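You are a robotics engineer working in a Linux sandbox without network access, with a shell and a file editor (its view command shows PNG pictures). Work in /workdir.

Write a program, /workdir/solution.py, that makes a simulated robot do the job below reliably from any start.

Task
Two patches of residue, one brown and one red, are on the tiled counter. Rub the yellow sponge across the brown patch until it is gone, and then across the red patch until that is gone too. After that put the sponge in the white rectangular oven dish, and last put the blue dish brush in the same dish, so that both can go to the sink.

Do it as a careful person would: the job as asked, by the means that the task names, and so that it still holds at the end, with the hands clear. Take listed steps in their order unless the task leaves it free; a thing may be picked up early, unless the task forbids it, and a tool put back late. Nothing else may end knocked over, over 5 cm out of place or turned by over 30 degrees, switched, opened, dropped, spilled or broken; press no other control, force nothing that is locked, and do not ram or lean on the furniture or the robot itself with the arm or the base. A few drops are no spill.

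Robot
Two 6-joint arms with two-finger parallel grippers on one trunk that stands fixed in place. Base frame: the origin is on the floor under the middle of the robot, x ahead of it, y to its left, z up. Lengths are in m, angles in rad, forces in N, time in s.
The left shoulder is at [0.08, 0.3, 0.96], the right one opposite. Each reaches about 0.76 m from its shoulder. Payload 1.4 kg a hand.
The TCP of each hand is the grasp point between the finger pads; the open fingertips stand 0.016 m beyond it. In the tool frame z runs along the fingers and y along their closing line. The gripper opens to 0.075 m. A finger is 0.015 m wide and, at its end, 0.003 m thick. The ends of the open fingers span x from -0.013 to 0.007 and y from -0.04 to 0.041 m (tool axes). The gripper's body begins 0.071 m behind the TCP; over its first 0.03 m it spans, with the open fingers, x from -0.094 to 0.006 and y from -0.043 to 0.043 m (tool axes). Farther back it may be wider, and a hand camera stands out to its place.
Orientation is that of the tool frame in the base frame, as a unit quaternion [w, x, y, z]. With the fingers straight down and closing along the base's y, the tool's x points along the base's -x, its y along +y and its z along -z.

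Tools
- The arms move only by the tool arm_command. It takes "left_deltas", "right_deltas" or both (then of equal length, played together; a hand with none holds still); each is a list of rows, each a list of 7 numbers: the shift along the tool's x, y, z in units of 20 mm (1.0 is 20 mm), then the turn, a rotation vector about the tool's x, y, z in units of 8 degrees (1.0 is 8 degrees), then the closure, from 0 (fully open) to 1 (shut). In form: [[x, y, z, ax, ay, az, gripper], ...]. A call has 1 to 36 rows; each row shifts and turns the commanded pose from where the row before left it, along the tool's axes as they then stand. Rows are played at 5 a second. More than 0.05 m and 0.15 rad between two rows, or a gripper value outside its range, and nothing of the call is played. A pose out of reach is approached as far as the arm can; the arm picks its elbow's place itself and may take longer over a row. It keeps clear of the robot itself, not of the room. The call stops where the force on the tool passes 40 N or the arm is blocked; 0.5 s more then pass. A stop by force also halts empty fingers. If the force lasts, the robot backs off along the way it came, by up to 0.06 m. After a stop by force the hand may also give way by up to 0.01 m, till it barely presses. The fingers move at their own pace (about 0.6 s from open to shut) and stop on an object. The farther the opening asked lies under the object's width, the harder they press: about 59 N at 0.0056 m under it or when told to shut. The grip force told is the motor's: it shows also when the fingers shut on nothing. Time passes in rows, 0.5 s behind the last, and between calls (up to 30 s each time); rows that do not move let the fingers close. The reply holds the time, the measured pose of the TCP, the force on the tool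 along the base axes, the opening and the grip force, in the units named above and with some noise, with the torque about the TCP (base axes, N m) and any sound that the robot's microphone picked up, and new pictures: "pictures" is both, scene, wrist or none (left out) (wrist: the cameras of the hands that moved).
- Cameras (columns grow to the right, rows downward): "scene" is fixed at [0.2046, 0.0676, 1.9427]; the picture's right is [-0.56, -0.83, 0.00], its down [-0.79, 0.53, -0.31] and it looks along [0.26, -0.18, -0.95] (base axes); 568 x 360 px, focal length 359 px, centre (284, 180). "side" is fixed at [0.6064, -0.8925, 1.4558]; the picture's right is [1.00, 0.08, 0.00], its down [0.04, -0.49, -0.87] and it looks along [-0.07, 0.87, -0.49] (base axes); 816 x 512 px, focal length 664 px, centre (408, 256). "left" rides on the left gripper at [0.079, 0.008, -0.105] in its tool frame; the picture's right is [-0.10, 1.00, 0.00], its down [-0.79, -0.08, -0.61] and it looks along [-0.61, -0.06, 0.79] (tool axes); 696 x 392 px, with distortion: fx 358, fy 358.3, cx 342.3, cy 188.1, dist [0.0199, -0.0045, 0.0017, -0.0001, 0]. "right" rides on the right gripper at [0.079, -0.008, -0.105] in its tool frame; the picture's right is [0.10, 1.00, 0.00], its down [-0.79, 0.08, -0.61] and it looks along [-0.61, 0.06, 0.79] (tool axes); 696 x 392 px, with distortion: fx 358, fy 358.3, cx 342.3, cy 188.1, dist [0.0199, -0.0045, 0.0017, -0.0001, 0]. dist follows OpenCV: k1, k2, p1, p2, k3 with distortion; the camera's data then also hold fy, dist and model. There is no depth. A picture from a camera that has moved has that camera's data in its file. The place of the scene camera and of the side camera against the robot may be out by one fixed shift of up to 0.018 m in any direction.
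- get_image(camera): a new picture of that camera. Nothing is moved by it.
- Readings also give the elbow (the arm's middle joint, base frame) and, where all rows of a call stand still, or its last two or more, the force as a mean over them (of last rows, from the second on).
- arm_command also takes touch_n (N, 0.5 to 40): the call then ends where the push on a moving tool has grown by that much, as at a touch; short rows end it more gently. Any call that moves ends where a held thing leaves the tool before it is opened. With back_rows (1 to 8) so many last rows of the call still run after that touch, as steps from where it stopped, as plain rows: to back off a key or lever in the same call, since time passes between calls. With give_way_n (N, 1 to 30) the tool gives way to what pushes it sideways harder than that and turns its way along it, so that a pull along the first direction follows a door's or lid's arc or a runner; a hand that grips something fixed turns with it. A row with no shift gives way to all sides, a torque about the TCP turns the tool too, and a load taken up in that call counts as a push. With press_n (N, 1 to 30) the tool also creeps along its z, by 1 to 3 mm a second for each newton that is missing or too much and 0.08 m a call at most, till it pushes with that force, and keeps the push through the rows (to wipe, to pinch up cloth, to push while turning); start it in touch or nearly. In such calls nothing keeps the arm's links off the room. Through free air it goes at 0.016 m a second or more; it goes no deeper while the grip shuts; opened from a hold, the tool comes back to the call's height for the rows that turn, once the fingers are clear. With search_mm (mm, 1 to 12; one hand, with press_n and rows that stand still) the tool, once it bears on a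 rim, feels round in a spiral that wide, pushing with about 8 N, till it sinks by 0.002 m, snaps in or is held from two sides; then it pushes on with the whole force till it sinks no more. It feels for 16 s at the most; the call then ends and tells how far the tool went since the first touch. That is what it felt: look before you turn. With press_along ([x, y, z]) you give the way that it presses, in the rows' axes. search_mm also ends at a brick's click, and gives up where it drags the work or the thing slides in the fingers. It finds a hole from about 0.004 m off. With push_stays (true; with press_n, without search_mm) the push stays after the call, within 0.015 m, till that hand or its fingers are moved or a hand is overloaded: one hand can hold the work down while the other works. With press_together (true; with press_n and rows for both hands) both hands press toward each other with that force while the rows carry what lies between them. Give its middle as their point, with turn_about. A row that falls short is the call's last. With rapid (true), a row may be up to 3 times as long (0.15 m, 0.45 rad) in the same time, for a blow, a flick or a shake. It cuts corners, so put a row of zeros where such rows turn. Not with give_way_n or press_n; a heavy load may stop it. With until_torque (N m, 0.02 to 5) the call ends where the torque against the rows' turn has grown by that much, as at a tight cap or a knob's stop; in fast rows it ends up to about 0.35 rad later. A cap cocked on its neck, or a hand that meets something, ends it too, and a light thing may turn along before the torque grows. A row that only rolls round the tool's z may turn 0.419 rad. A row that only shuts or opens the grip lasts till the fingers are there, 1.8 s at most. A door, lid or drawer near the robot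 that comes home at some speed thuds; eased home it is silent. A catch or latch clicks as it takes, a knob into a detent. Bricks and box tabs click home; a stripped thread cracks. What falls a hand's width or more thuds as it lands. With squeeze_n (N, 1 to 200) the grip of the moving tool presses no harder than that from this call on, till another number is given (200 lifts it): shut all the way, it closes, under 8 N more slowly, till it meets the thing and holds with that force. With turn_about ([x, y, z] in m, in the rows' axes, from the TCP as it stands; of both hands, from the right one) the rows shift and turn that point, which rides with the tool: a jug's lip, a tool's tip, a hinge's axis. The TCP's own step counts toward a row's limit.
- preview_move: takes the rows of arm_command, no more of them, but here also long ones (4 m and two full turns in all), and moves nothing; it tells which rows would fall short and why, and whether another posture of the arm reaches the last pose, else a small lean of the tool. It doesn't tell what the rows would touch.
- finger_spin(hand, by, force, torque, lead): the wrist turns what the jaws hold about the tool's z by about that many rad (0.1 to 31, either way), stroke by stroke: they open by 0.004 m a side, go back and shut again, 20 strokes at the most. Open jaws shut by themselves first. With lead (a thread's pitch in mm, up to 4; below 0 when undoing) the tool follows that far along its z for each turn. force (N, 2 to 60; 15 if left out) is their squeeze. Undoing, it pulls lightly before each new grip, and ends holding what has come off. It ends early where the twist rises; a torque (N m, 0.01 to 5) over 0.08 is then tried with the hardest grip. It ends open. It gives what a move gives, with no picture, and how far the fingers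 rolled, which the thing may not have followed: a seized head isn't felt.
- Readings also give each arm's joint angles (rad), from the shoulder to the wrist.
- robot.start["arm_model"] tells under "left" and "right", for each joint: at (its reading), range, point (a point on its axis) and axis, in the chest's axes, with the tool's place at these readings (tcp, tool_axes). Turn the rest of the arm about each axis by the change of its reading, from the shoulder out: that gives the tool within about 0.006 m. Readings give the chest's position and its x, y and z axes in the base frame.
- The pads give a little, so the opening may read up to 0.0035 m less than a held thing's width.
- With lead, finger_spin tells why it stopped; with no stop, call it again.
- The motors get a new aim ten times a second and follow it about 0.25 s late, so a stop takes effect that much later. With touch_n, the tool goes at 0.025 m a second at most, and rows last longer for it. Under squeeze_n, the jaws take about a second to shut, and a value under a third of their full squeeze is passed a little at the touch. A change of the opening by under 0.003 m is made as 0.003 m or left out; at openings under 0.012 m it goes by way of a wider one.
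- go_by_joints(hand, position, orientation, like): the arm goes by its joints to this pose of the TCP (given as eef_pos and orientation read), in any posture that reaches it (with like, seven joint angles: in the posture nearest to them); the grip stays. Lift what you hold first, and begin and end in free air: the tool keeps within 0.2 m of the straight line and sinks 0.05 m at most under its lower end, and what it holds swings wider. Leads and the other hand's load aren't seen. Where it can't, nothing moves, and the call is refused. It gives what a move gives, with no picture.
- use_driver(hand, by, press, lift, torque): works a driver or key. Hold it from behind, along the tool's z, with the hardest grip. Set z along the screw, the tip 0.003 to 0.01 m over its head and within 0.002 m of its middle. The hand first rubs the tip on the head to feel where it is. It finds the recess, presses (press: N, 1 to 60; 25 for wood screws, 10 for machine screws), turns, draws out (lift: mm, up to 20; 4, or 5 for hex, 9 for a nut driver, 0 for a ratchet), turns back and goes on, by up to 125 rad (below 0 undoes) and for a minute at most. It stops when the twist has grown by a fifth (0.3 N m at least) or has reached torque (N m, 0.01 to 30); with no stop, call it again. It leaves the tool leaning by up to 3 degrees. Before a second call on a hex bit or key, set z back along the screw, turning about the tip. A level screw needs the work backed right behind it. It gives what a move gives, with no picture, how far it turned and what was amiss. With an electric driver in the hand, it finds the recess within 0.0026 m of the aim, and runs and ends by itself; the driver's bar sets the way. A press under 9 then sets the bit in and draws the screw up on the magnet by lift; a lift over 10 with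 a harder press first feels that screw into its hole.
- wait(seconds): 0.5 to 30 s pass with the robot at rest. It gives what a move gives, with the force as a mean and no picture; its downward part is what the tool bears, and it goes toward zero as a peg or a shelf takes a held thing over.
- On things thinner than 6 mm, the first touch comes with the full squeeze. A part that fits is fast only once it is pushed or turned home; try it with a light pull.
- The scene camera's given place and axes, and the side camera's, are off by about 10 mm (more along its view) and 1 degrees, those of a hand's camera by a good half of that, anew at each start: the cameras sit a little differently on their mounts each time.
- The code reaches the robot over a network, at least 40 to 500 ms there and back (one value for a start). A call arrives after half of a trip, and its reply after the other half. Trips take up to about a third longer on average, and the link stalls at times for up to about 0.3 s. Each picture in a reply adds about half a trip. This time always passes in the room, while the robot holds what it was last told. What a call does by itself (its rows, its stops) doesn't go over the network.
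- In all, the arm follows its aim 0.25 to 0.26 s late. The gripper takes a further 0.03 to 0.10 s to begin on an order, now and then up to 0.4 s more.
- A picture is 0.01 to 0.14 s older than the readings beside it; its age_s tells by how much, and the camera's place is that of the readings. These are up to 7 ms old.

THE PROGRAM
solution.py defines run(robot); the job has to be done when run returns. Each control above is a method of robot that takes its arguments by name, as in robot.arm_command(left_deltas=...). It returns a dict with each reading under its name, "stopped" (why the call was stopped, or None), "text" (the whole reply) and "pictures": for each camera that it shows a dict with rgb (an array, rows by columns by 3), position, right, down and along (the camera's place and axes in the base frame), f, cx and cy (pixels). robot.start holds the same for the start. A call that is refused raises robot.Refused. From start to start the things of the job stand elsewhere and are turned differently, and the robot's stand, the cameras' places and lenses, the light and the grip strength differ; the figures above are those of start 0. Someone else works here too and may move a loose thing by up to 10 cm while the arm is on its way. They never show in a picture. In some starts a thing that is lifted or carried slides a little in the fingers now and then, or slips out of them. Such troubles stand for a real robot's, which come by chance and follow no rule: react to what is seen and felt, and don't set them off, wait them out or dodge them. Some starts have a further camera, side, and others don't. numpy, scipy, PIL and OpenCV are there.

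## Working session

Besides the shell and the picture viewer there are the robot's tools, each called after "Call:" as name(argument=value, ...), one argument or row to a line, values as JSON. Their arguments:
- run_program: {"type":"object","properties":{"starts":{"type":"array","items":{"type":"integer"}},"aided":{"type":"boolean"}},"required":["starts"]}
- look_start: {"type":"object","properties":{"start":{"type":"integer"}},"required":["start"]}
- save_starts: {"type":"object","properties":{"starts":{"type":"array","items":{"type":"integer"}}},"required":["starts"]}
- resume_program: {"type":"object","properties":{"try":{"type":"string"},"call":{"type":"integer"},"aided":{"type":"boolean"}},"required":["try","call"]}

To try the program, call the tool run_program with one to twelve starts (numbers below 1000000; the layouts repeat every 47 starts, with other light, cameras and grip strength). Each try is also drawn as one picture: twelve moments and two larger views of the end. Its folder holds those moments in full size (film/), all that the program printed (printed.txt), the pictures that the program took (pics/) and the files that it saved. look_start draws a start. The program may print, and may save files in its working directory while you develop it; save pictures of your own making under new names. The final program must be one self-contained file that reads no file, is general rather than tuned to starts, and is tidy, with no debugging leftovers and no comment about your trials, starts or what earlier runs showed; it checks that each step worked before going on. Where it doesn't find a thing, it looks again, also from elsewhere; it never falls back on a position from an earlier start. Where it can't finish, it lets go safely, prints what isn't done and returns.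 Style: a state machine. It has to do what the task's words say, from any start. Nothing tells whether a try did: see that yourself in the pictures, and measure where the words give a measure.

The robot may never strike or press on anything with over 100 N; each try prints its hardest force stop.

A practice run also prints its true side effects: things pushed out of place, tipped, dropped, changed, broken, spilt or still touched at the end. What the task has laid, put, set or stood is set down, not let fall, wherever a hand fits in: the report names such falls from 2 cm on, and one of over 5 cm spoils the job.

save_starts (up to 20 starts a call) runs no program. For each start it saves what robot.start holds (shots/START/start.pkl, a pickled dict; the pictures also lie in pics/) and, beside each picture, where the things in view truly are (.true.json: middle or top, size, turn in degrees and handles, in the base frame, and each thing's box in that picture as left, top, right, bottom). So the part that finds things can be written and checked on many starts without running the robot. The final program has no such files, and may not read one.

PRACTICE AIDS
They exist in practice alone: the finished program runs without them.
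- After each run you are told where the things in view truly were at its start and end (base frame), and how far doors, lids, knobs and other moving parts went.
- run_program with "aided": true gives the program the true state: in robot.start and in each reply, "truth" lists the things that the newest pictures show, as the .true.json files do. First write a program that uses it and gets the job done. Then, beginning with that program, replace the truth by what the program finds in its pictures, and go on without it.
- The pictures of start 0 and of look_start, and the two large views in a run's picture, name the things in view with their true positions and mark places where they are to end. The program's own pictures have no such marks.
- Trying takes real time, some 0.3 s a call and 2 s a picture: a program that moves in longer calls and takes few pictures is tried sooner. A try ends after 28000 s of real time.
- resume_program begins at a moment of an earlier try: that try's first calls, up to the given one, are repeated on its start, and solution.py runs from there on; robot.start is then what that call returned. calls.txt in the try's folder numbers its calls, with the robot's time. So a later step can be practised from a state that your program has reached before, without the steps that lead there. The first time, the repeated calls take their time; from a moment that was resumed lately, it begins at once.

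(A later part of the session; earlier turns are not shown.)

```bash
cd /workdir && wc -l src/*.py && cat src/0_head.py src/a_view.py
```

```text
   46 src/0_head.py
  281 src/a_view.py
  226 src/b_find.py
  261 src/c_arm.py
  317 src/d_plan.py
 1131 total
"""Wipe two patches off a tiled counter with the sponge, then put sponge and brush in the oven dish.

The tiling is the ruler: every camera is placed by the grout lines that it sees, which also
shows how far each arm's readings are off. Grasps, strokes and places in the dish are chosen
from many candidates by reach and clearance. The state machine at the end does the steps in
their order and checks each of them. Lengths are in metres and angles in radians.
"""

from collections import Counter, namedtuple
from enum import Enum, auto

import cv2
import numpy as np
from scipy.optimize import least_squares
from scipy.spatial.transform import Rotation

# The counter: its height, the tiles' pitch and the depth of the first row of tiles.
COUNTER_HEIGHT = 0.912
TILE = 0.1524
FRONT_ROW = 0.175

# The things. Each has its own frame, with x along it and the origin under its middle.
SPONGE = np.array([0.09, 0.06, 0.032])
DISH_HALF, DISH_CORNER, DISH_HEIGHT = np.array([0.15, 0.11]), 0.03, 0.06
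DISH_HANDLES_HALF = np.array([0.175, 0.06])
DISH_FLOOR_HALF, DISH_FLOOR = np.array([0.122, 0.082]), 0.006
DISH_WALL = np.array([[-0.028, -0.018, -0.004], [DISH_FLOOR, 0.018, DISH_HEIGHT]])  # way out from the rim, height
BRUSH_SPINE = np.array([[-0.118, -0.07, 0.0, 0.04, 0.075, 0.1],  # way along it
                        [0.007, 0.012, 0.023, 0.029, 0.03, 0.027],  # height
                        [0.007, 0.0105, 0.008, 0.006, 0.007, 0.018]])  # radius
BRISTLES = np.array([[0.1 + x, y, 0.012, 0.012] for x, y in ((0.013, 0), (-0.013, 0), (0, 0.013), (0, -0.013))])

# The arms. Joints: swing, shoulder, elbow, wrist pitch, wrist side, wrist roll.
FULL_OPENING = 0.075
SHOULDER_OFFSET, UPPER_ARM, FOREARM, WRIST_LINK = 0.02, 0.264, 0.2522, 0.074
WRIST_TO_TCP = np.array([0.044, 0.0, 0.1663])
JOINT_LOW = np.array([-2.5, -1.5, 0.29, 1.39, -1.5, -2.05])
JOINT_HIGH = np.array([2.5, 2.0, 2.8, 4.4, 1.5, 2.05])
JOINT_LAG = np.array([0.004, 0.009, 0.009, 0.006, 0.008, 0.005])
ERROR_SPREAD = np.array([0.014, 0.014, 0.017] + [0.012, 0.012, 0.018, 0.04, 0.04, 0.04] + [0.0012] * 3 + [0.008] * 3)
POSE_PLAY = np.array([0.001] * 3 + [0.004] * 3)
FINGERTIP = np.array([0.006, 0.0017, 0.014])
FINGER = np.array([[0.007, 0, 0.016], [0.007, 0.003, 0.016], [-0.008, 0, 0.016], [-0.008, 0.003, 0.016],
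                   [0.013, 0, -0.06], [0.013, 0.025, -0.06], [-0.05, 0, -0.035], [-0.05, 0.012, -0.06]])


# --------------------------------------------------------------------------
# Geometry and cameras
#
# Everything is planned in the counter frame: z = 0 is the tiled top, x = 0 the
# grout line behind the front trim, and x runs from there to the wall.
# --------------------------------------------------------------------------

UP = np.array([0.0, 0.0, 1.0])


def turn(rotvec):
    rotvec = np.asarray(rotvec, float)
    return Rotation.from_rotvec(rotvec.reshape(-1, 3)).as_matrix().reshape(rotvec.shape + (3,))


def turn_of(matrix):
    return Rotation.from_matrix(matrix).as_rotvec()


def heading(angle):
    return np.stack([np.cos(angle), np.sin(angle), 0.0 * angle], -1)


def wrap(angle, period=2 * np.pi):
    return (angle + period / 2) % period - period / 2


class Pose:
    """A place and a set of axes (the columns of R); both may be batches."""

    def __init__(self, p, R):
        self.p, self.R = np.asarray(p, float), np.asarray(R, float)

    def __matmul__(self, other):
        return Pose(self.p + (self.R @ other.p[..., None])[..., 0], self.R @ other.R)

    def __getitem__(self, index):
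        return Pose(self.p[index], self.R[index])

    def inverse(self):
        back = np.swapaxes(self.R, -1, -2)
        return Pose(-(back @ self.p[..., None])[..., 0], back)

    def apply(self, points):
        return self.p[..., None, :] + np.asarray(points) @ np.swapaxes(self.R, -1, -2)

    def local(self, points):
        return (np.asarray(points) - self.p) @ self.R

    def shifted(self, shift):
        p = self.p + shift
        return Pose(p, np.broadcast_to(self.R, p.shape + (3,)))


def lying(x, y, yaw, floor=0.0):
    x, y, yaw, floor = np.broadcast_arrays(x, y, yaw, floor)
    return Pose(np.stack([x, y, floor], -1), turn(yaw[..., None] * UP))


def yaw_of(pose):
    return np.arctan2(pose.R[..., 1, 0], pose.R[..., 0, 0])


def chain(*paths):
    return Pose(np.concatenate([a.p.reshape(-1, 3) for a in paths]),
                np.concatenate([a.R.reshape(-1, 3, 3) for a in paths]))


def line(start, end, step):
    """Evenly spaced poses after start, up to end."""
    twist = turn_of(start.R.T @ end.R)
    count = int(max(1, np.ceil(np.linalg.norm(end.p - start.p) / step), np.ceil(np.linalg.norm(twist) / 0.13)))
    part = np.arange(1, count + 1)[:, None] / count
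    return Pose(start.p + part * (end.p - start.p), start.R @ turn(part * twist))


def combinations(*choices):
    """All combinations of the choices, as one flat array for each."""
    return [grid.ravel() for grid in np.meshgrid(*choices, indexing="ij")]


def rounded_rectangle(half, radius, count):
    """Points and outward normals round the corners of a rectangle."""
    angles = (np.arange(4)[:, None] + np.linspace(0, 1, count)).ravel() * np.pi / 2
    normals = heading(angles)[:, :2]
    signs = np.repeat([[1, 1], [-1, 1], [-1, -1], [1, -1]], count, 0)
    return signs * (half - radius) + radius * normals, normals


def rectangle_gap(points, half, radius):
    """Level distance of points from a rounded rectangle round the origin; below 0 is inside."""
    over = abs(points[..., :2]) - half + radius
    return np.linalg.norm(np.maximum(over, 0), axis=-1) + np.minimum(over.max(-1), 0) - radius


def block(size):
    """Points on the edges of a box with rounded corners that lies on the origin."""
    ring = rounded_rectangle(size[:2] / 2, 0.006, 3)[0]
    return np.array([[x, y, z] for x, y in ring for z in (0.001, size[2] - 0.001)])


class View:
    """An undistorted picture with its camera's pose."""

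    def __init__(self, picture):
        self.f = picture["f"]
        self.centre = np.array([picture["cx"], picture["cy"]]) - 0.5
        self.rgb = np.ascontiguousarray(picture["rgb"], dtype=np.uint8)
        if "dist" in picture:
            lens = np.array([[self.f, 0, self.centre[0]], [0, picture["fy"], self.centre[1]], [0, 0, 1]])
            ideal = np.array([[self.f, 0, self.centre[0]], [0, self.f, self.centre[1]], [0, 0, 1]])
            maps = cv2.initUndistortRectifyMap(lens, np.array(picture["dist"], float), None, ideal,
                                               self.rgb.shape[1::-1], cv2.CV_32FC1)
            self.rgb = cv2.remap(self.rgb, *maps, cv2.INTER_LINEAR, borderMode=cv2.BORDER_REPLICATE)
        axes = np.column_stack([picture["right"], picture["down"], picture["along"]])
        self.given = Pose(picture["position"], turn(turn_of(axes)))
        self.pose = self.given
        self.usable = np.ones(self.rgb.shape[:2], bool)
        self.pixels = np.moveaxis(np.indices(self.usable.shape)[::-1], 0, -1).astype(float)

    def project(self, points):
        local = self.pose.local(points)
        return self.centre + self.f * local[..., :2] / np.maximum(local[..., 2:], 1e-4)

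    def on_level(self, pixels, height):
        flat = (np.asarray(pixels) - self.centre) / self.f
        rays = np.concatenate([flat, np.ones_like(flat[..., :1])], -1) @ self.pose.R.T
        return self.pose.p + rays * ((height - self.pose.p[2]) / np.minimum(rays[..., 2], -1e-3))[..., None]

    def sample(self, image, points, outside=0):
        """Values of a picture-sized array where the points (rows x columns x 3) show."""
        pixels = np.clip(self.project(points), -1e4, 1e4).astype(np.float32)
        return cv2.remap(image, pixels[..., 0], pixels[..., 1], cv2.INTER_LINEAR, borderValue=outside)

    def outline(self, points, grow=0):
        """The pixels that the hull of some points covers."""
        mask = np.zeros(self.rgb.shape[:2], np.uint8)
        ahead = points[self.pose.local(points)[:, 2] > 0.01]
        if len(ahead) > 2:
            hull = cv2.convexHull(np.clip(self.project(ahead), -2e4, 2e4).round().astype(np.int32))
            cv2.fillConvexPoly(mask, hull, 1)
        return cv2.dilate(mask, np.ones((2 * grow + 1,) * 2, np.uint8)) > 0

    def sees(self, points):
        return self.sample(self.usable.astype(np.float32), points) > 0.99


def level_grid(middle, half, step, height=0.0):
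    """Points of a level square; rows run along x and columns along y."""
    span = np.arange(-half, half + step / 2, step)
    return np.stack(np.broadcast_arrays(middle[0] + span[:, None], middle[1] + span[None, :], height), -1)


# --------------------------------------------------------------------------
# Finding a camera's true pose from the grout lines
# --------------------------------------------------------------------------

def grout_points(view, grid):
    """Thin dark lines on a level grid: their points, normals (x, y) and contrast."""
    step = grid[1, 0, 0] - grid[0, 0, 0]
    grey = np.log(view.rgb.astype(np.float32).mean(2) + 6)
    flat = cv2.GaussianBlur(view.sample(grey, grid), (0, 0), 0.0016 / step)
    wide = cv2.GaussianBlur(flat, (0, 0), 0.0016 / step)
    dx, dy = np.gradient(wide)
    (dxx, dxy), dyy = np.gradient(dx), np.gradient(dy, axis=1)
    smooth = lambda a: cv2.GaussianBlur(a, (0, 0), 0.002 / step)
    angle = 0.5 * np.arctan2(2 * smooth(dxy), smooth(dxx - dyy))
    nx, ny = np.cos(angle), np.sin(angle)
    rows, cols = np.indices(flat.shape, np.float32)
    beside = lambda d: cv2.remap(flat, cols + np.float32(d) * ny, rows + np.float32(d) * nx, cv2.INTER_LINEAR)
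    before, after = beside(-1), beside(1)
    left, right = beside(-0.007 / step), beside(0.007 / step)
    contrast = np.minimum(left, right) - flat
    size = 2 * int(0.01 / step) + 1
    seen = cv2.erode(view.sees(grid).astype(np.uint8), np.ones((size, size), np.uint8)) > 0
    keep = seen & (flat < before) & (flat <= after) & (contrast > 0.06) & (abs(left - right) < 0.3)
    offset = 0.5 * (before - after)[keep] / (before + after - 2 * flat)[keep]
    normals = np.column_stack([nx[keep], ny[keep]])
    points = grid[keep]
    points[:, :2] += normals * (offset * step)[:, None]
    return points, normals, contrast[keep]


def nearest_line(value, family):
    """The nearest grout line of constant x (family 0) or constant y (family 1)."""
    across = FRONT_ROW + TILE * np.maximum(np.round((value - FRONT_ROW) / TILE), 0)
    across = np.where(value < FRONT_ROW / 2, 0.0, across)
    return np.where(family == 0, across, TILE * np.round(value / TILE))


def fit_to_grout(view, grid, pivot, prior, tries=1):
    """Move view.pose, turning about the pivot, until its grout lines lie on the tiling.

    prior is the covariance of the pose's error (three shifts, three turns). Returns
    the change, the covariance left and the fit's merit, or None if too little fits.
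    """
    points, normals, contrast = grout_points(view, grid)
    keep = (abs(normals).max(1) > 0.93) & (points[:, 0] > -0.04) & (contrast > 0.1)
    pick = np.flatnonzero(keep)[::max(1, keep.sum() // 600)]
    if len(pick) < 50:
        return None
    family = abs(normals[pick]).argmax(1)
    rays = points[pick] - view.pose.p
    rays /= np.linalg.norm(rays, axis=1)[:, None]
    lever, index, stiffness = view.pose.p - pivot, np.arange(len(pick)), np.linalg.inv(prior)

    def misses(changes):
        """For each of some pose changes, how far each point is off its line, in pixels."""
        R = turn(changes[:, 3:])
        eye = pivot + changes[:, :3] + R @ lever
        turned = rays @ np.swapaxes(R, 1, 2)
        reach = eye[:, 2:] / np.maximum(-turned[..., 2], 0.02)
        along = reach * turned[:, index, family]
        value = eye[:, family] + along
        footprint = reach / view.f * np.hypot(1, along / eye[:, 2:])
        return (value - nearest_line(value, family)) / np.hypot(footprint, 0.0005)

    def merit(changes, width):
        return np.exp(-0.5 * (misses(changes) / width) ** 2).sum(1) - 3 * (changes @ stiffness * changes).sum(1)

    def settle(change):
        for width in (14, 10, 7, 5, 3.5, 2.5, 2, 1.5, 1.2, 1.2):
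            trial = misses(change + np.vstack([np.zeros(6), 1e-5 * np.eye(6)]))
            slope = np.clip((trial[1:] - trial[0]).T / 1e-5, -3000, 3000)
            weight = 0.2 / width ** 2 / (1 + (trial[0] / width) ** 2) ** 2
            normal = slope.T @ (slope * weight[:, None]) + stiffness
            change = change - np.linalg.solve(normal, slope.T @ (weight * trial[0]) + stiffness @ change)
        return change, np.linalg.inv(normal), merit(change[None], 1.5)[0]

    guesses = np.random.default_rng(0).multivariate_normal(np.zeros(6), prior, 50 * tries)
    guesses = np.vstack([np.zeros(6), guesses[np.argsort(-merit(guesses, 8))[:tries - 1]]])
    change, covariance, worth = max(map(settle, guesses), key=lambda found: found[2])
    on_line = abs(misses(change[None])[0]) < 2
    if worth < 40 or on_line.mean() < 0.35:
        return None
    R = turn(change[3:])
    view.pose = Pose(pivot + change[:3] + R @ lever, R @ view.pose.R)
    return change, covariance, worth


def find_counter(view):
    """The base frame's pose in the counter frame, from the scene picture, or None."""
    view.pose = view.given.shifted(-COUNTER_HEIGHT * UP)
    below = view.on_level(view.centre, 0.0)
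    points, normals, contrast = grout_points(view, level_grid(below, 0.8, 0.002))
    weight = np.clip(contrast - 0.08, 0, 0.2)
    colour = cv2.GaussianBlur(view.rgb.astype(np.float32), (0, 0), 0.7)
    yellow = np.log((colour[..., 0] + colour[..., 1] + 10) / (2 * colour[..., 2] + 10))

    def beat(angle):
        across = abs(normals @ heading(angle)[:2]) > 0.97
        return (weight[across] * np.exp(2j * np.pi * (points[across] @ heading(angle)) / TILE)).sum()

    angles = np.radians(np.arange(0, 90, 0.5))
    square = angles[np.argmax([abs(beat(a)) * abs(beat(a + np.pi / 2)) for a in angles])]
    best = (0.0, None)
    for angle in square + np.pi / 2 * np.arange(4):
        inward, along = heading(angle), heading(angle + np.pi / 2)
        first = np.angle(beat(angle)) / (2 * np.pi) * TILE - FRONT_ROW
        side = np.angle(beat(angle + np.pi / 2)) / (2 * np.pi) * TILE
        side += TILE * np.round((below @ along - side) / TILE)
        for front in first + TILE * np.arange(3, 6):
            frame = Pose(front * inward + side * along, turn(angle * UP))
            strips = np.stack(np.broadcast_arrays(np.array([[-0.022], [0.03]]), np.arange(-0.6, 0.6, 0.01), 0.0), -1)
            strips = frame.p + strips @ frame.R.T
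            tone = view.sample(yellow, strips)
            trim = np.clip(tone[0] - tone[1], -0.15, 0.15)[view.sees(strips).all(0)].sum()
            if trim > best[0]:
                best = (trim, frame)
    if best[1] is None:
        return None
    base = best[1].shifted(COUNTER_HEIGHT * UP).inverse()
    view.pose = base @ view.given
    middle = view.on_level(view.centre, 0.0)
    grid = level_grid([0.3, middle[1]], 0.6, 0.002)[140:-140]
    if fit_to_grout(view, grid, middle, np.diag([0.012] * 3 + [0.02] * 3) ** 2, 4) is None:
        return None
    R = turn(turn_of(view.pose.R @ view.given.R.T) * UP)
    return Pose((view.pose.p - R @ view.given.p) * [1, 1, 0] - COUNTER_HEIGHT * UP, R)
```

```bash
cd /workdir && cat src/b_find.py
```

```text
# --------------------------------------------------------------------------
# Finding the things
# --------------------------------------------------------------------------

def brush_beads(count):
    """The blue part of the brush as balls (x, y, z, radius), from its handle to its head."""
    along = np.linspace(BRUSH_SPINE[0, 0], BRUSH_SPINE[0, -1], count)
    return np.column_stack([along, 0 * along] + [np.interp(along, BRUSH_SPINE[0], row) for row in BRUSH_SPINE[1:]])


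def sponge_beads(size):
    radius = size.min() / 2
    x, y, z = combinations(*(np.linspace(radius, full - radius, int(full / 0.025) + 1) for full in size))
    return np.column_stack([x - size[0] / 2, y - size[1] / 2, z, np.full(len(x), radius)])


class Thing(namedtuple("Thing", "pose size")):
    """The sponge, with its size as it lies, or the brush, with no size."""

    @property
    def beads(self):
        return np.vstack([brush_beads(16), BRISTLES]) if self.size is None else sponge_beads(self.size)

    @property
    def hull(self):
        if self.size is None:
            return self.pose.apply(block(np.array([0.25, 0.05, 0.045])))
        return self.pose.apply(block(self.size))

    def distance(self, other):
        """How far the ends lie from those of another sighting."""
        ends = [thing.pose.apply([[-0.05, 0, 0], [0.05, 0, 0]]) for thing in (self, other)]
        ways = (1,) if self.size is None else (1, -1)
        return min(np.linalg.norm(ends[0] - ends[1][::way], axis=1).max() for way in ways)


def colours(view):
    """Redness, blueness and lightness of each pixel, as logarithms against the tiles."""
    logs = np.log(cv2.GaussianBlur(view.rgb.astype(np.float32), (0, 0), 0.6) + 4)
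    tones = np.dstack([logs[..., 0] - logs[..., 1], logs[..., 2] - logs[..., 1], logs[..., 1]])
    grid = level_grid([0.2, view.on_level(view.centre, 0.0)[1].clip(-0.2, 0.3)], 0.45, 0.008)
    samples = view.sample(tones, grid)[view.sees(grid) & (abs(grid[..., 0] - 0.18) < 0.17)]
    if len(samples) < 50:
        samples = tones[view.usable][::50]
    return np.moveaxis(tones - np.median(samples, 0), -1, 0)


def tidy(mask, least):
    """A mask with pinholes filled and with nothing narrower than some pixels."""
    closed = cv2.morphologyEx(mask.astype(np.uint8), cv2.MORPH_CLOSE, np.ones((3, 3)))
    return cv2.morphologyEx(closed, cv2.MORPH_OPEN, np.ones((least, least))) > 0


def blobs(view, mask, least, most, near=None):
    """The parts of a mask over the counter, or near a thing, whose area (square metres) lies within bounds."""
    _, labels, stats, middles = cv2.connectedComponentsWithStats((mask & view.usable).astype(np.uint8))
    places = view.on_level(middles, 0.01)
    areas = stats[:, cv2.CC_STAT_AREA] * (view.pose.local(places)[:, 2] / view.f) ** 2
    good = (areas > least) & (areas < most) & (places[:, 0] > -0.04) & (places[:, 0] < 0.55)
    if near is not None:
        good &= np.linalg.norm(places - near.pose.p, axis=1) < 0.13
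    return [labels == index for index in np.flatnonzero(good) if index > 0]


def fit_shape(view, mask, blob, gap, ground, settle, like):
    """Fit a shape's outline to one blob of a mask. Returns how well they overlap and the shape's pose.

    gap(pose, pixels) is the distance of pixels from the outline, below 0 inside it.
    settle(pose) is how the shape comes to rest at a level pose; like is a pose to begin with.
    """
    points = view.on_level(view.pixels[blob], 0.02)
    usable = view.usable & (mask | ~ground.walls_before(view, points.mean(0)))
    inner = cv2.erode(usable.astype(np.uint8), np.ones((5, 5)), borderValue=0) > 0
    pixels = view.pixels[blob & inner & (cv2.erode(blob.astype(np.uint8), np.ones((3, 3))) == 0)]
    if len(pixels) < 12:
        return 0.0, None
    pixels = pixels[::max(1, len(pixels) // 150)]
    low, high = pixels.min(0).astype(int), pixels.max(0).astype(int)
    pad, stride = 2 * (high - low).max(), max(1, (high - low).max() // 40)
    window = tuple(slice(max(0, low[i] - pad), high[i] + pad, stride) for i in (1, 0))
    around, coloured, seen = (image[window][usable[window]] for image in (view.pixels, mask, blob))

    def fit(place):
        rest = lying(0, 0, 0) if like is None else lying(*place).inverse() @ like
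        for _ in range(3):
            place = least_squares(lambda a: gap(lying(*a) @ rest, pixels) + 0.5, place, loss="soft_l1",
                                  x_scale=[0.01, 0.01, 0.2], max_nfev=25).x
            before, rest = rest, lying(*place).inverse() @ settle(lying(*place))
            if np.linalg.norm(rest.p - before.p) < 0.002:
                break
        pose = lying(*place) @ rest
        drawn = gap(pose, around) < 0
        return (drawn & coloured).sum() / max(1, (drawn | seen).sum()), pose

    if like is not None:
        return fit([*like.p[:2], yaw_of(like)])
    x, y = np.linalg.eigh(np.cov(points[:, :2].T))[1][:, 1]
    fits = (fit([*points.mean(0)[:2], np.arctan2(y, x) + extra]) for extra in np.radians([0, 60, 120, 180]))
    return max(fits, key=lambda found: found[0])


def find_sponge(view, ground, like=None):
    """The sponge, lying flat or on its side, or None. like is a sighting to refine."""
    red, blue, _ = colours(view)
    on_trim = view.on_level(view.pixels, 0.0)[..., 0] < 0.005
    mask = tidy((-(red + blue) / 2 > np.where(on_trim, 0.2, 0.12)) & (red < 0.02 - 0.35 * blue), 5)
    yellow = (blue < -0.36) & (red > -0.08)

    def gap_of(corners):
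        def gap(pose, pixels):
            spots = view.project(pose.apply(corners))
            hull = spots[cv2.convexHull(spots.astype(np.float32), returnPoints=False).ravel()]
            along = np.roll(hull, -1, 0) - hull
            normals = along[:, ::-1] * [1, -1] / (np.linalg.norm(along, axis=1)[:, None] + 1e-9)
            return (pixels @ normals.T - (hull * normals).sum(1)).max(1)
        return gap

    best = (0.7, None)
    for blob in blobs(view, mask, 0.0012, 0.012, like):
        sizes = [SPONGE, SPONGE[[0, 2, 1]]][:1 + (yellow[blob].mean() > 0.25)] if like is None else [like.size]
        for size, odds in zip(sizes, (1.0, 0.95)):
            overlap, pose = fit_shape(view, mask, blob, gap_of(block(size)), ground, ground.under, like and like.pose)
            if overlap * odds > best[0]:
                best = (overlap * odds, Thing(pose, size))
    return best[1]


def find_brush(view, ground, like=None):
    """The brush, with x from its handle to its head, or None. like is a sighting to refine."""
    red, blue, _ = colours(view)
    mask = tidy((blue - red > 0.38) & (blue > 0.2), 1)
    beads, shape = brush_beads(45), Thing(None, None).beads

    def gap(pose, pixels):
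        middles = pose.apply(beads[:, :3])
        radii = beads[:, 3] * view.f / np.maximum(view.pose.local(middles)[:, 2], 0.02)
        return (np.linalg.norm(pixels[:, None] - view.project(middles), axis=2) - radii).min(1)

    def settle(flat):
        return ground.rest(chain(flat), shape)[0]

    best = (0.55, None)
    for blob in blobs(view, mask, 0.0008, 0.011, like):
        overlap, pose = fit_shape(view, mask, blob, gap, ground, settle, like and like.pose)
        if overlap > best[0]:
            best = (overlap, Thing(pose, None))
    return best[1]


def find_dish(view, last=None):
    """The oven dish's pose, by its bright rim round a floor without grout lines, or None.

    last is where it was seen before; that stands unless another place fits clearly better.
    """
    grey = np.log(cv2.GaussianBlur(view.rgb.astype(np.float32).mean(2), (0, 0), 0.5) + 6)
    grey[~view.usable] = np.nan
    step, middle = 0.003, [0.2, 0.0] if last is None else last.p
    half = np.round((DISH_HALF - 0.002) / step).astype(int)
    flat = level_grid([0, 0], 0.65 if last is None else 0.33, step, DISH_HEIGHT)

    def rim(top, one, other):
        return np.nan_to_num(np.clip(top - one, -0.08, 0.08) + np.clip(top - other, -0.08, 0.08), nan=0.02)

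    def coarse(yaw):
        grid = lying(middle[0], middle[1], yaw).apply(flat)
        level, score, lines = view.sample(grey, grid, np.nan), 0.0, 0.0
        for axis in (0, 1):
            beside = np.roll(level, 2, axis), np.roll(level, -2, axis)
            ridge = rim(level, *beside).astype(np.float32)
            ridge = np.maximum(ridge, np.maximum(np.roll(ridge, 1, axis), np.roll(ridge, -1, axis)) - 0.02)
            length = 2 * half[1 - axis] - 15
            sides = cv2.blur(ridge, (length, 1) if axis == 0 else (1, length))
            score = score + np.roll(sides, half[axis], axis) + np.roll(sides, -half[axis], axis)
            lines = lines + np.nan_to_num(np.clip(np.minimum(*beside) - level - 0.03, 0, 0.08))
        score = score / 4 - 10 * cv2.blur(lines.astype(np.float32), (2 * half[1] - 33, 2 * half[0] - 33))
        score[(abs(grid[..., 0] - 0.22) > 0.2) | (abs(flat[..., :2]).max(-1) > flat[-1, -1, 0] - 0.16)] = -1
        best = np.unravel_index(score.argmax(), score.shape)
        return score[best], [*grid[best][:2], yaw]

    corners, normals = rounded_rectangle(DISH_HALF - 0.002, DISH_CORNER - 0.002, 4)
    around = np.concatenate([[0], np.cumsum(np.linalg.norm(np.roll(corners, -1, 0) - corners, axis=1))])
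    ring = np.column_stack([np.interp(np.linspace(0, around[-1], 160), around, np.append(column, column[0]))
                            for column in np.hstack([corners, normals]).T])
    rings = np.array([np.column_stack([ring[:, :2] + out * ring[:, 2:], np.full(len(ring), DISH_HEIGHT)])
                      for out in (0, -0.006, 0.006)])

    def fine(place):
        return rim(*view.sample(grey, lying(*place).apply(rings), np.nan)).mean()

    place = max(map(coarse, np.radians(np.arange(-90, 90, 2.5))), key=lambda found: found[0])[1]
    nudges = np.column_stack(combinations(*[np.linspace(-1, 1, 5)] * 3)) * [1, 1, 6]
    for reach in (0.004, 0.002, 0.001):
        place = max(place + reach * nudges, key=fine)
    if last is not None and fine([*last.p[:2], yaw_of(last)]) > max(0.04, fine(place) - 0.012):
        return last
    return lying(*place) if fine(place) > 0.05 else None


def find_patch(view, colour, near):
    """The points of the counter that the brown or the red patch covers, or None."""
    red, blue, _ = colours(view)
    if colour == "brown":
        mask = (red > -0.25 * blue) & (-blue > 0.7 * red) & (red - blue > 0.5)
    else:
        mask = (abs(blue) < 0.12 + 0.3 * red) & (red > 0.5)
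    patches = [view.on_level(view.pixels[blob], 0.0) for blob in blobs(view, tidy(mask, 3), 0.0005, 0.008)]
    patches = [points for points in patches if np.linalg.norm(points.mean(0) - near) < 0.45]
    return min(patches, key=lambda points: np.linalg.norm(points.mean(0) - near), default=None)


def stain_map(view, middle):
    """How much redder or browner than clean tiling the counter is round a place.

    Returns the points, their strengths and which of them the view shows.
    """
    red, blue, _ = colours(view)
    grid = level_grid(middle, 0.13, 0.002)
    seen = view.sees(grid) & (grid[..., 0] > -0.012)
    tint = np.ma.array(view.sample((red - 0.6 * blue).astype(np.float32), grid), mask=~seen)
    for axis in (1, 0):
        tint = tint - np.ma.median(tint, axis, keepdims=True)
    tint = tint.filled(0).astype(np.float32)
    shade = cv2.resize(cv2.medianBlur(cv2.resize(tint, (13, 13), interpolation=cv2.INTER_AREA), 5), tint.shape)
    return grid, tint - shade.clip(-0.05, 0.05), seen
```

```bash
cd /workdir && cat src/c_arm.py
```

```text
# --------------------------------------------------------------------------
# The arms
# --------------------------------------------------------------------------

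def hand_axes(yaw, lean, roll=0.0):
    """Tool axes: fingers down, leaning toward the yaw, then rolled about that heading."""
    angles = np.stack(np.broadcast_arrays(yaw, roll, np.pi - np.asarray(lean)), -1)
    return Rotation.from_euler("ZXY", angles.reshape(-1, 3)).as_matrix().reshape(angles.shape + (3,))


def finger_points(opening):
    """Corners of the two fingers in the tool frame (2 x corners x 3)."""
    one = FINGER + [0, opening / 2, 0]
    return np.array([one * [1, -1, 1], one])


def finger_beads(opening):
    """The fingers as balls (x, y, z, radius) in the tool frame."""
    part = np.linspace(0, 1, 7)
    radius, z = 0.0015 + 0.011 * part, 0.0145 - 0.075 * part
    front = np.column_stack([0.007 + 0.006 * part - radius, opening / 2 + radius, z, radius])
    back = np.column_stack([-0.007 - 0.07 * part, opening / 2 + 0.002 + 0 * part, z, 0.002 + 0 * part])
    return np.vstack([front, back] + [edge * [1, -1, 1, 1] for edge in (front, back)])


BODY_BEADS = np.array([[x, y, -0.088, 0.02] for x in (-0.008, -0.04, -0.075) for y in (-0.03, 0, 0.03)]
                      + [[x, 0, -0.117, 0.007] for x in (0.01, 0.025, 0.04, 0.055, 0.07)]
                      + [[-0.04, 0, -0.13, 0.035], [0.088, 0, -0.117, 0.017]])


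class Arm:
    """One arm: its kinematics, its camera and its motion.

    The motors' readings are off by a few degrees. The errors (stand, joint zeros,
    hand) are learnt from the grout lines that the hand's camera sees.
    """

    def __init__(self, robot, side, base):
        self.robot, self.side, self.base = robot, side, base
        self.outward = 1 if side == "left" else -1
        self.shoulder = np.array([0.06, 0.3 * self.outward, 0.96])
        self.forget()
        self.take(robot.start)
        self.aim, self.aim_known, self.closure = self.read, True, 1 - min(1.0, self.opening / FULL_OPENING)
        self.stated_mount = self.read.inverse() @ View(robot.start["pictures"][side]).given
        self.mount = self.stated_mount

    def forget(self):
        self.errors, self.doubt = np.zeros(len(ERROR_SPREAD)), np.diag(ERROR_SPREAD ** 2)

    def take(self, reply):
        self.readings = {name: reply[f"{self.side}_{name}"] for name in ("eef_pos", "orientation", "joint angles")}
        w, x, y, z = self.readings["orientation"]
        self.read = Pose(self.readings["eef_pos"], Rotation.from_quat([x, y, z, w]).as_matrix())
        self.angles = self.inverse(self.read)
        self.opening = reply[self.side + "_opening"]
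        self.grip_force = reply[self.side + "_finger_force"]

    # Kinematics as the motors know it, in the base frame.

    def inverse(self, pose):
        wrist = pose.p - pose.R @ WRIST_TO_TCP - self.shoulder
        swing = np.arctan2(wrist[..., 1], wrist[..., 0])
        local = turn(-swing[..., None] * UP) @ pose.R
        x, z = local[..., 0], local[..., 2]
        lean = np.arctan2(z[..., 0], -z[..., 2])
        out = np.hypot(wrist[..., 0], wrist[..., 1]) - SHOULDER_OFFSET - WRIST_LINK * np.sin(lean)
        up = wrist[..., 2] + WRIST_LINK * np.cos(lean)
        cosine = (out ** 2 + up ** 2 - UPPER_ARM ** 2 - FOREARM ** 2) / (2 * UPPER_ARM * FOREARM)
        bend = np.arccos(np.clip(cosine, -1, 1))
        upper = np.arctan2(out, up) - np.arctan2(FOREARM * np.sin(bend), UPPER_ARM + FOREARM * np.cos(bend))
        plain = -np.stack([np.cos(lean), 0 * lean, np.sin(lean)], -1)
        roll = np.arctan2((np.cross(plain, x) * z).sum(-1), (plain * x).sum(-1))
        return np.stack([swing, upper, bend, lean + upper + bend, np.arcsin(np.clip(z[..., 1], -1, 1)), roll], -1)

    def knuckles(self, angles):
        """The places of the shoulder, the elbow and the two bends of the wrist."""
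        swing, upper, bend, pitch = np.moveaxis(angles, -1, 0)[:4]
        slopes = np.stack([0 * upper + np.pi / 2, upper, upper + bend, np.pi - pitch + upper + bend], -1)[..., None]
        links = np.sin(slopes) * heading(swing)[..., None, :] + np.cos(slopes) * UP
        return self.shoulder + np.cumsum(links * [[SHOULDER_OFFSET], [UPPER_ARM], [FOREARM], [WRIST_LINK]], -2)

    def forward(self, angles):
        swing, upper, bend, pitch, side, roll = np.moveaxis(angles, -1, 0)
        R = hand_axes(swing, pitch - upper - bend) @ turn(side[..., None] * [-1, 0, 0]) @ turn(roll[..., None] * UP)
        return Pose(self.knuckles(angles)[..., -1, :] + R @ WRIST_TO_TCP, R)

    # Kinematics with the errors taken out, in the counter frame.

    def frames(self, errors):
        stand = Pose(self.base.p + [errors[0], errors[1], 0], turn(errors[2] * UP) @ self.base.R)
        return stand, errors[3:9], Pose(errors[9:12], turn(errors[12:]))

    def poses(self, angles, errors=None):
        stand, zeros, hand = self.frames(self.errors if errors is None else errors)
        return stand @ self.forward(angles + zeros) @ hand

    def joints(self, pose):
        stand, zeros, hand = self.frames(self.errors)
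        return self.inverse(stand.inverse() @ pose @ hand.inverse()) - zeros

    @staticmethod
    def room(angles):
        """How far the joints stay from their limits; below 0 is out of reach."""
        return np.minimum(angles - JOINT_LOW, JOINT_HIGH - angles).min(-1)

    @property
    def pose(self):
        return self.poses(self.angles)

    @property
    def foot(self):
        return self.frames(self.errors)[0].apply([self.shoulder])[0] * [1, 1, 0]

    def limbs(self, angles):
        """Point sets whose hulls hold the arm, with the hand and what it may grip."""
        stand, zeros, _ = self.frames(self.errors)
        hand, cube = self.poses(angles), np.column_stack(combinations(*[[-1, 1]] * 3))
        knuckles = stand.apply(self.knuckles(angles + zeros))
        limbs = [(knuckles[i:i + 2, None] + 0.042 * cube).reshape(-1, 3) for i in range(3)]
        boxes = (([-0.04, 0, -0.11], [0.06, 0.065, 0.07]), ([0.05, 0, -0.117], [0.06, 0.02, 0.02]),
                 ([-0.015, 0, -0.015], [0.03, 0.05, 0.035]))
        return limbs + [hand.apply(middle + cube * half) for middle, half in boxes]

    def raised(self, angles, height):
        """The same posture, lifted by about some height at the shoulder alone."""
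        out = np.linalg.norm((self.forward(angles).p - self.shoulder)[:2]) - SHOULDER_OFFSET
        return angles - height / out * np.eye(6)[1]

    def arc(self, first, last, step=0.03):
        """Postures after the first, up to the last, on a straight line in joint space."""
        fine = self.poses(np.linspace(first, last, 41))
        effort = np.maximum(np.linalg.norm(np.diff(fine.p, axis=0), axis=1) / step,
                            np.linalg.norm(turn_of((fine[:-1].inverse() @ fine[1:]).R), axis=1) / 0.1)
        done = np.concatenate([[0], np.cumsum(effort + 1e-9)])
        part = np.interp(np.linspace(0, done[-1], int(done[-1]) + 2)[1:], done, np.linspace(0, 1, 41))
        return first + part[:, None] * (last - first)

    # Motion.

    def send(self, steps, **options):
        """Play steps of the commanded pose. False if the arm stopped short."""
        closure = np.full(len(steps.p), self.closure)
        rows = np.column_stack([steps.p / 0.02, np.degrees(turn_of(steps.R)) / 8, closure])
        reply = self.robot.arm_command(**{self.side + "_deltas": rows.tolist()}, **options)
        self.take(reply)
        if reply["stopped"] or "out of reach" in reply["text"]:
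            self.aim, self.aim_known = self.read, False
            return False
        return True

    def follow(self, path):
        """Go through some postures, leading each joint by its friction. False if it stopped short."""
        travel = np.diff(path, axis=0, prepend=[self.angles])
        aims = self.forward(np.clip(path + JOINT_LAG * np.tanh(travel / 0.004), JOINT_LOW, JOINT_HIGH))
        aims = chain(*(line(self.aim if i == 0 else aims[i - 1], aims[i], 0.045) for i in range(len(path))))
        for first in range(0, len(aims.p), 36):
            stops = chain(self.aim, aims[first:first + 36])
            self.aim = stops[-1]
            if not self.send(stops[:-1].inverse() @ stops[1:]):
                return False
        return True

    def move(self, angles, step=0.03):
        return self.follow(self.arc(self.angles, angles, step))

    def settle(self, angles, tolerance, tries=3):
        """Go to a posture gently and correct what is missed. Returns the miss in the end."""
        asked, wanted = angles, self.poses(angles).p
        for _ in range(tries):
            self.move(asked, 0.01)
            if np.linalg.norm(self.pose.p - wanted) < tolerance:
                break
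            asked = asked + 0.7 * np.clip(angles - self.angles, -0.015, 0.015)
        return self.pose.p - wanted

    def anchor(self):
        """In free air after a stop: make the commanded pose a known one again."""
        if not self.aim_known:
            position, orientation, like = self.readings.values()
            aim = self.read
            try:
                self.take(self.robot.go_by_joints(hand=self.side, position=position, orientation=orientation, like=like))
            except self.robot.Refused:
                return
            self.aim, self.aim_known = aim, True

    def grip(self, opening, **options):
        self.closure = float(np.clip(1 - opening / FULL_OPENING, 0, 1))
        self.send(lying(np.zeros(3), 0, 0), **options)

    # The hand's camera.

    def snap(self):
        view = View(self.robot.get_image(camera=self.side)["pictures"][self.side])
        view.angles, view.opening = self.angles, self.opening
        return view

    def find_mount(self, views):
        """Place the camera on the hand by where the open fingertips show in some views."""
        light = np.max([v.rgb.max(2) / np.percentile(v.rgb.max(2), 80) for v in views], 0).astype(np.float32)
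        light = cv2.GaussianBlur(light, (0, 0), 0.8)
        view, seen = views[0], []
        tips = np.array([FINGERTIP * [1, side, 1] + [0, side * view.opening / 2, 0] for side in (-1, 1)])
        view.pose = self.stated_mount
        for col, row in view.project(tips).round().astype(int):
            window = light[row - 45:row + 60, col - 50:col + 50]
            dark, bright = np.percentile(window, [4, 70])
            finger = (window < dark + 0.4 * (bright - dark)).astype(np.uint8)
            labels = cv2.connectedComponents(cv2.morphologyEx(finger, cv2.MORPH_OPEN, np.ones((3, 3))))[1]
            rows, cols = np.nonzero(labels == np.bincount(labels[-1], labels[-1] > 0).argmax())
            seen.append([cols[rows < rows.min() + 4].mean() + col - 50, rows.min() + row - 45])

        def misses(shift):
            view.pose = self.stated_mount.shifted(shift)
            return (view.project(tips) - seen).ravel()

        fit = least_squares(misses, np.zeros(3))
        if abs(fit.fun).max() > 4 or abs(fit.x).max() > 0.022:
            return False
        self.mount = self.stated_mount.shifted(fit.x)
        return True

    def register(self, view, hidden, tries=2):
        """Give a view its true pose and learn from it. Returns the fit's merit, 0 for none.

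        hidden holds point sets whose outlines cover no tiles.
        """
        hand = self.poses(view.angles)
        view.pose = hand @ self.mount
        view.usable[:] = True
        view.usable[-70:] = False
        for finger in finger_points(view.opening):
            view.usable &= ~view.outline(hand.apply(finger), 6)
        beside_fingers = view.usable.copy()
        for points in hidden:
            view.usable &= ~view.outline(points, 4)
        nudged = chain(*(self.poses(view.angles, self.errors + 1e-4 * e) for e in np.eye(len(self.errors))))
        slope = np.hstack([nudged.p - hand.p, turn_of(nudged.R @ hand.R.T)]).T / 1e-4
        prior = slope @ self.doubt @ slope.T + np.diag(POSE_PLAY ** 2)
        fit = fit_to_grout(view, level_grid(hand.p, 0.36, 0.0015), hand.p, prior, tries)
        view.usable = beside_fingers
        if fit is None:
            return 0.0
        change, covariance, merit = fit
        gain = self.doubt @ slope.T @ np.linalg.inv(prior)
        self.errors = self.errors + gain @ change
        self.doubt = self.doubt - gain @ (prior - covariance) @ gain.T
        return merit

    def calibrate(self, views, hidden):
        """Learn the errors afresh from some views. True if they agree."""
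        outcomes = []
        for first in range(len(views)):
            self.forget()
            merits = [self.register(view, hidden, 8) for view in views[first:] + views[:first]]
            outcomes.append((merits, self.errors, self.doubt))
        merits, self.errors, self.doubt = max(outcomes, key=lambda outcome: sum(outcome[0]))
        return sum(merit > 100 for merit in merits) >= 3
```

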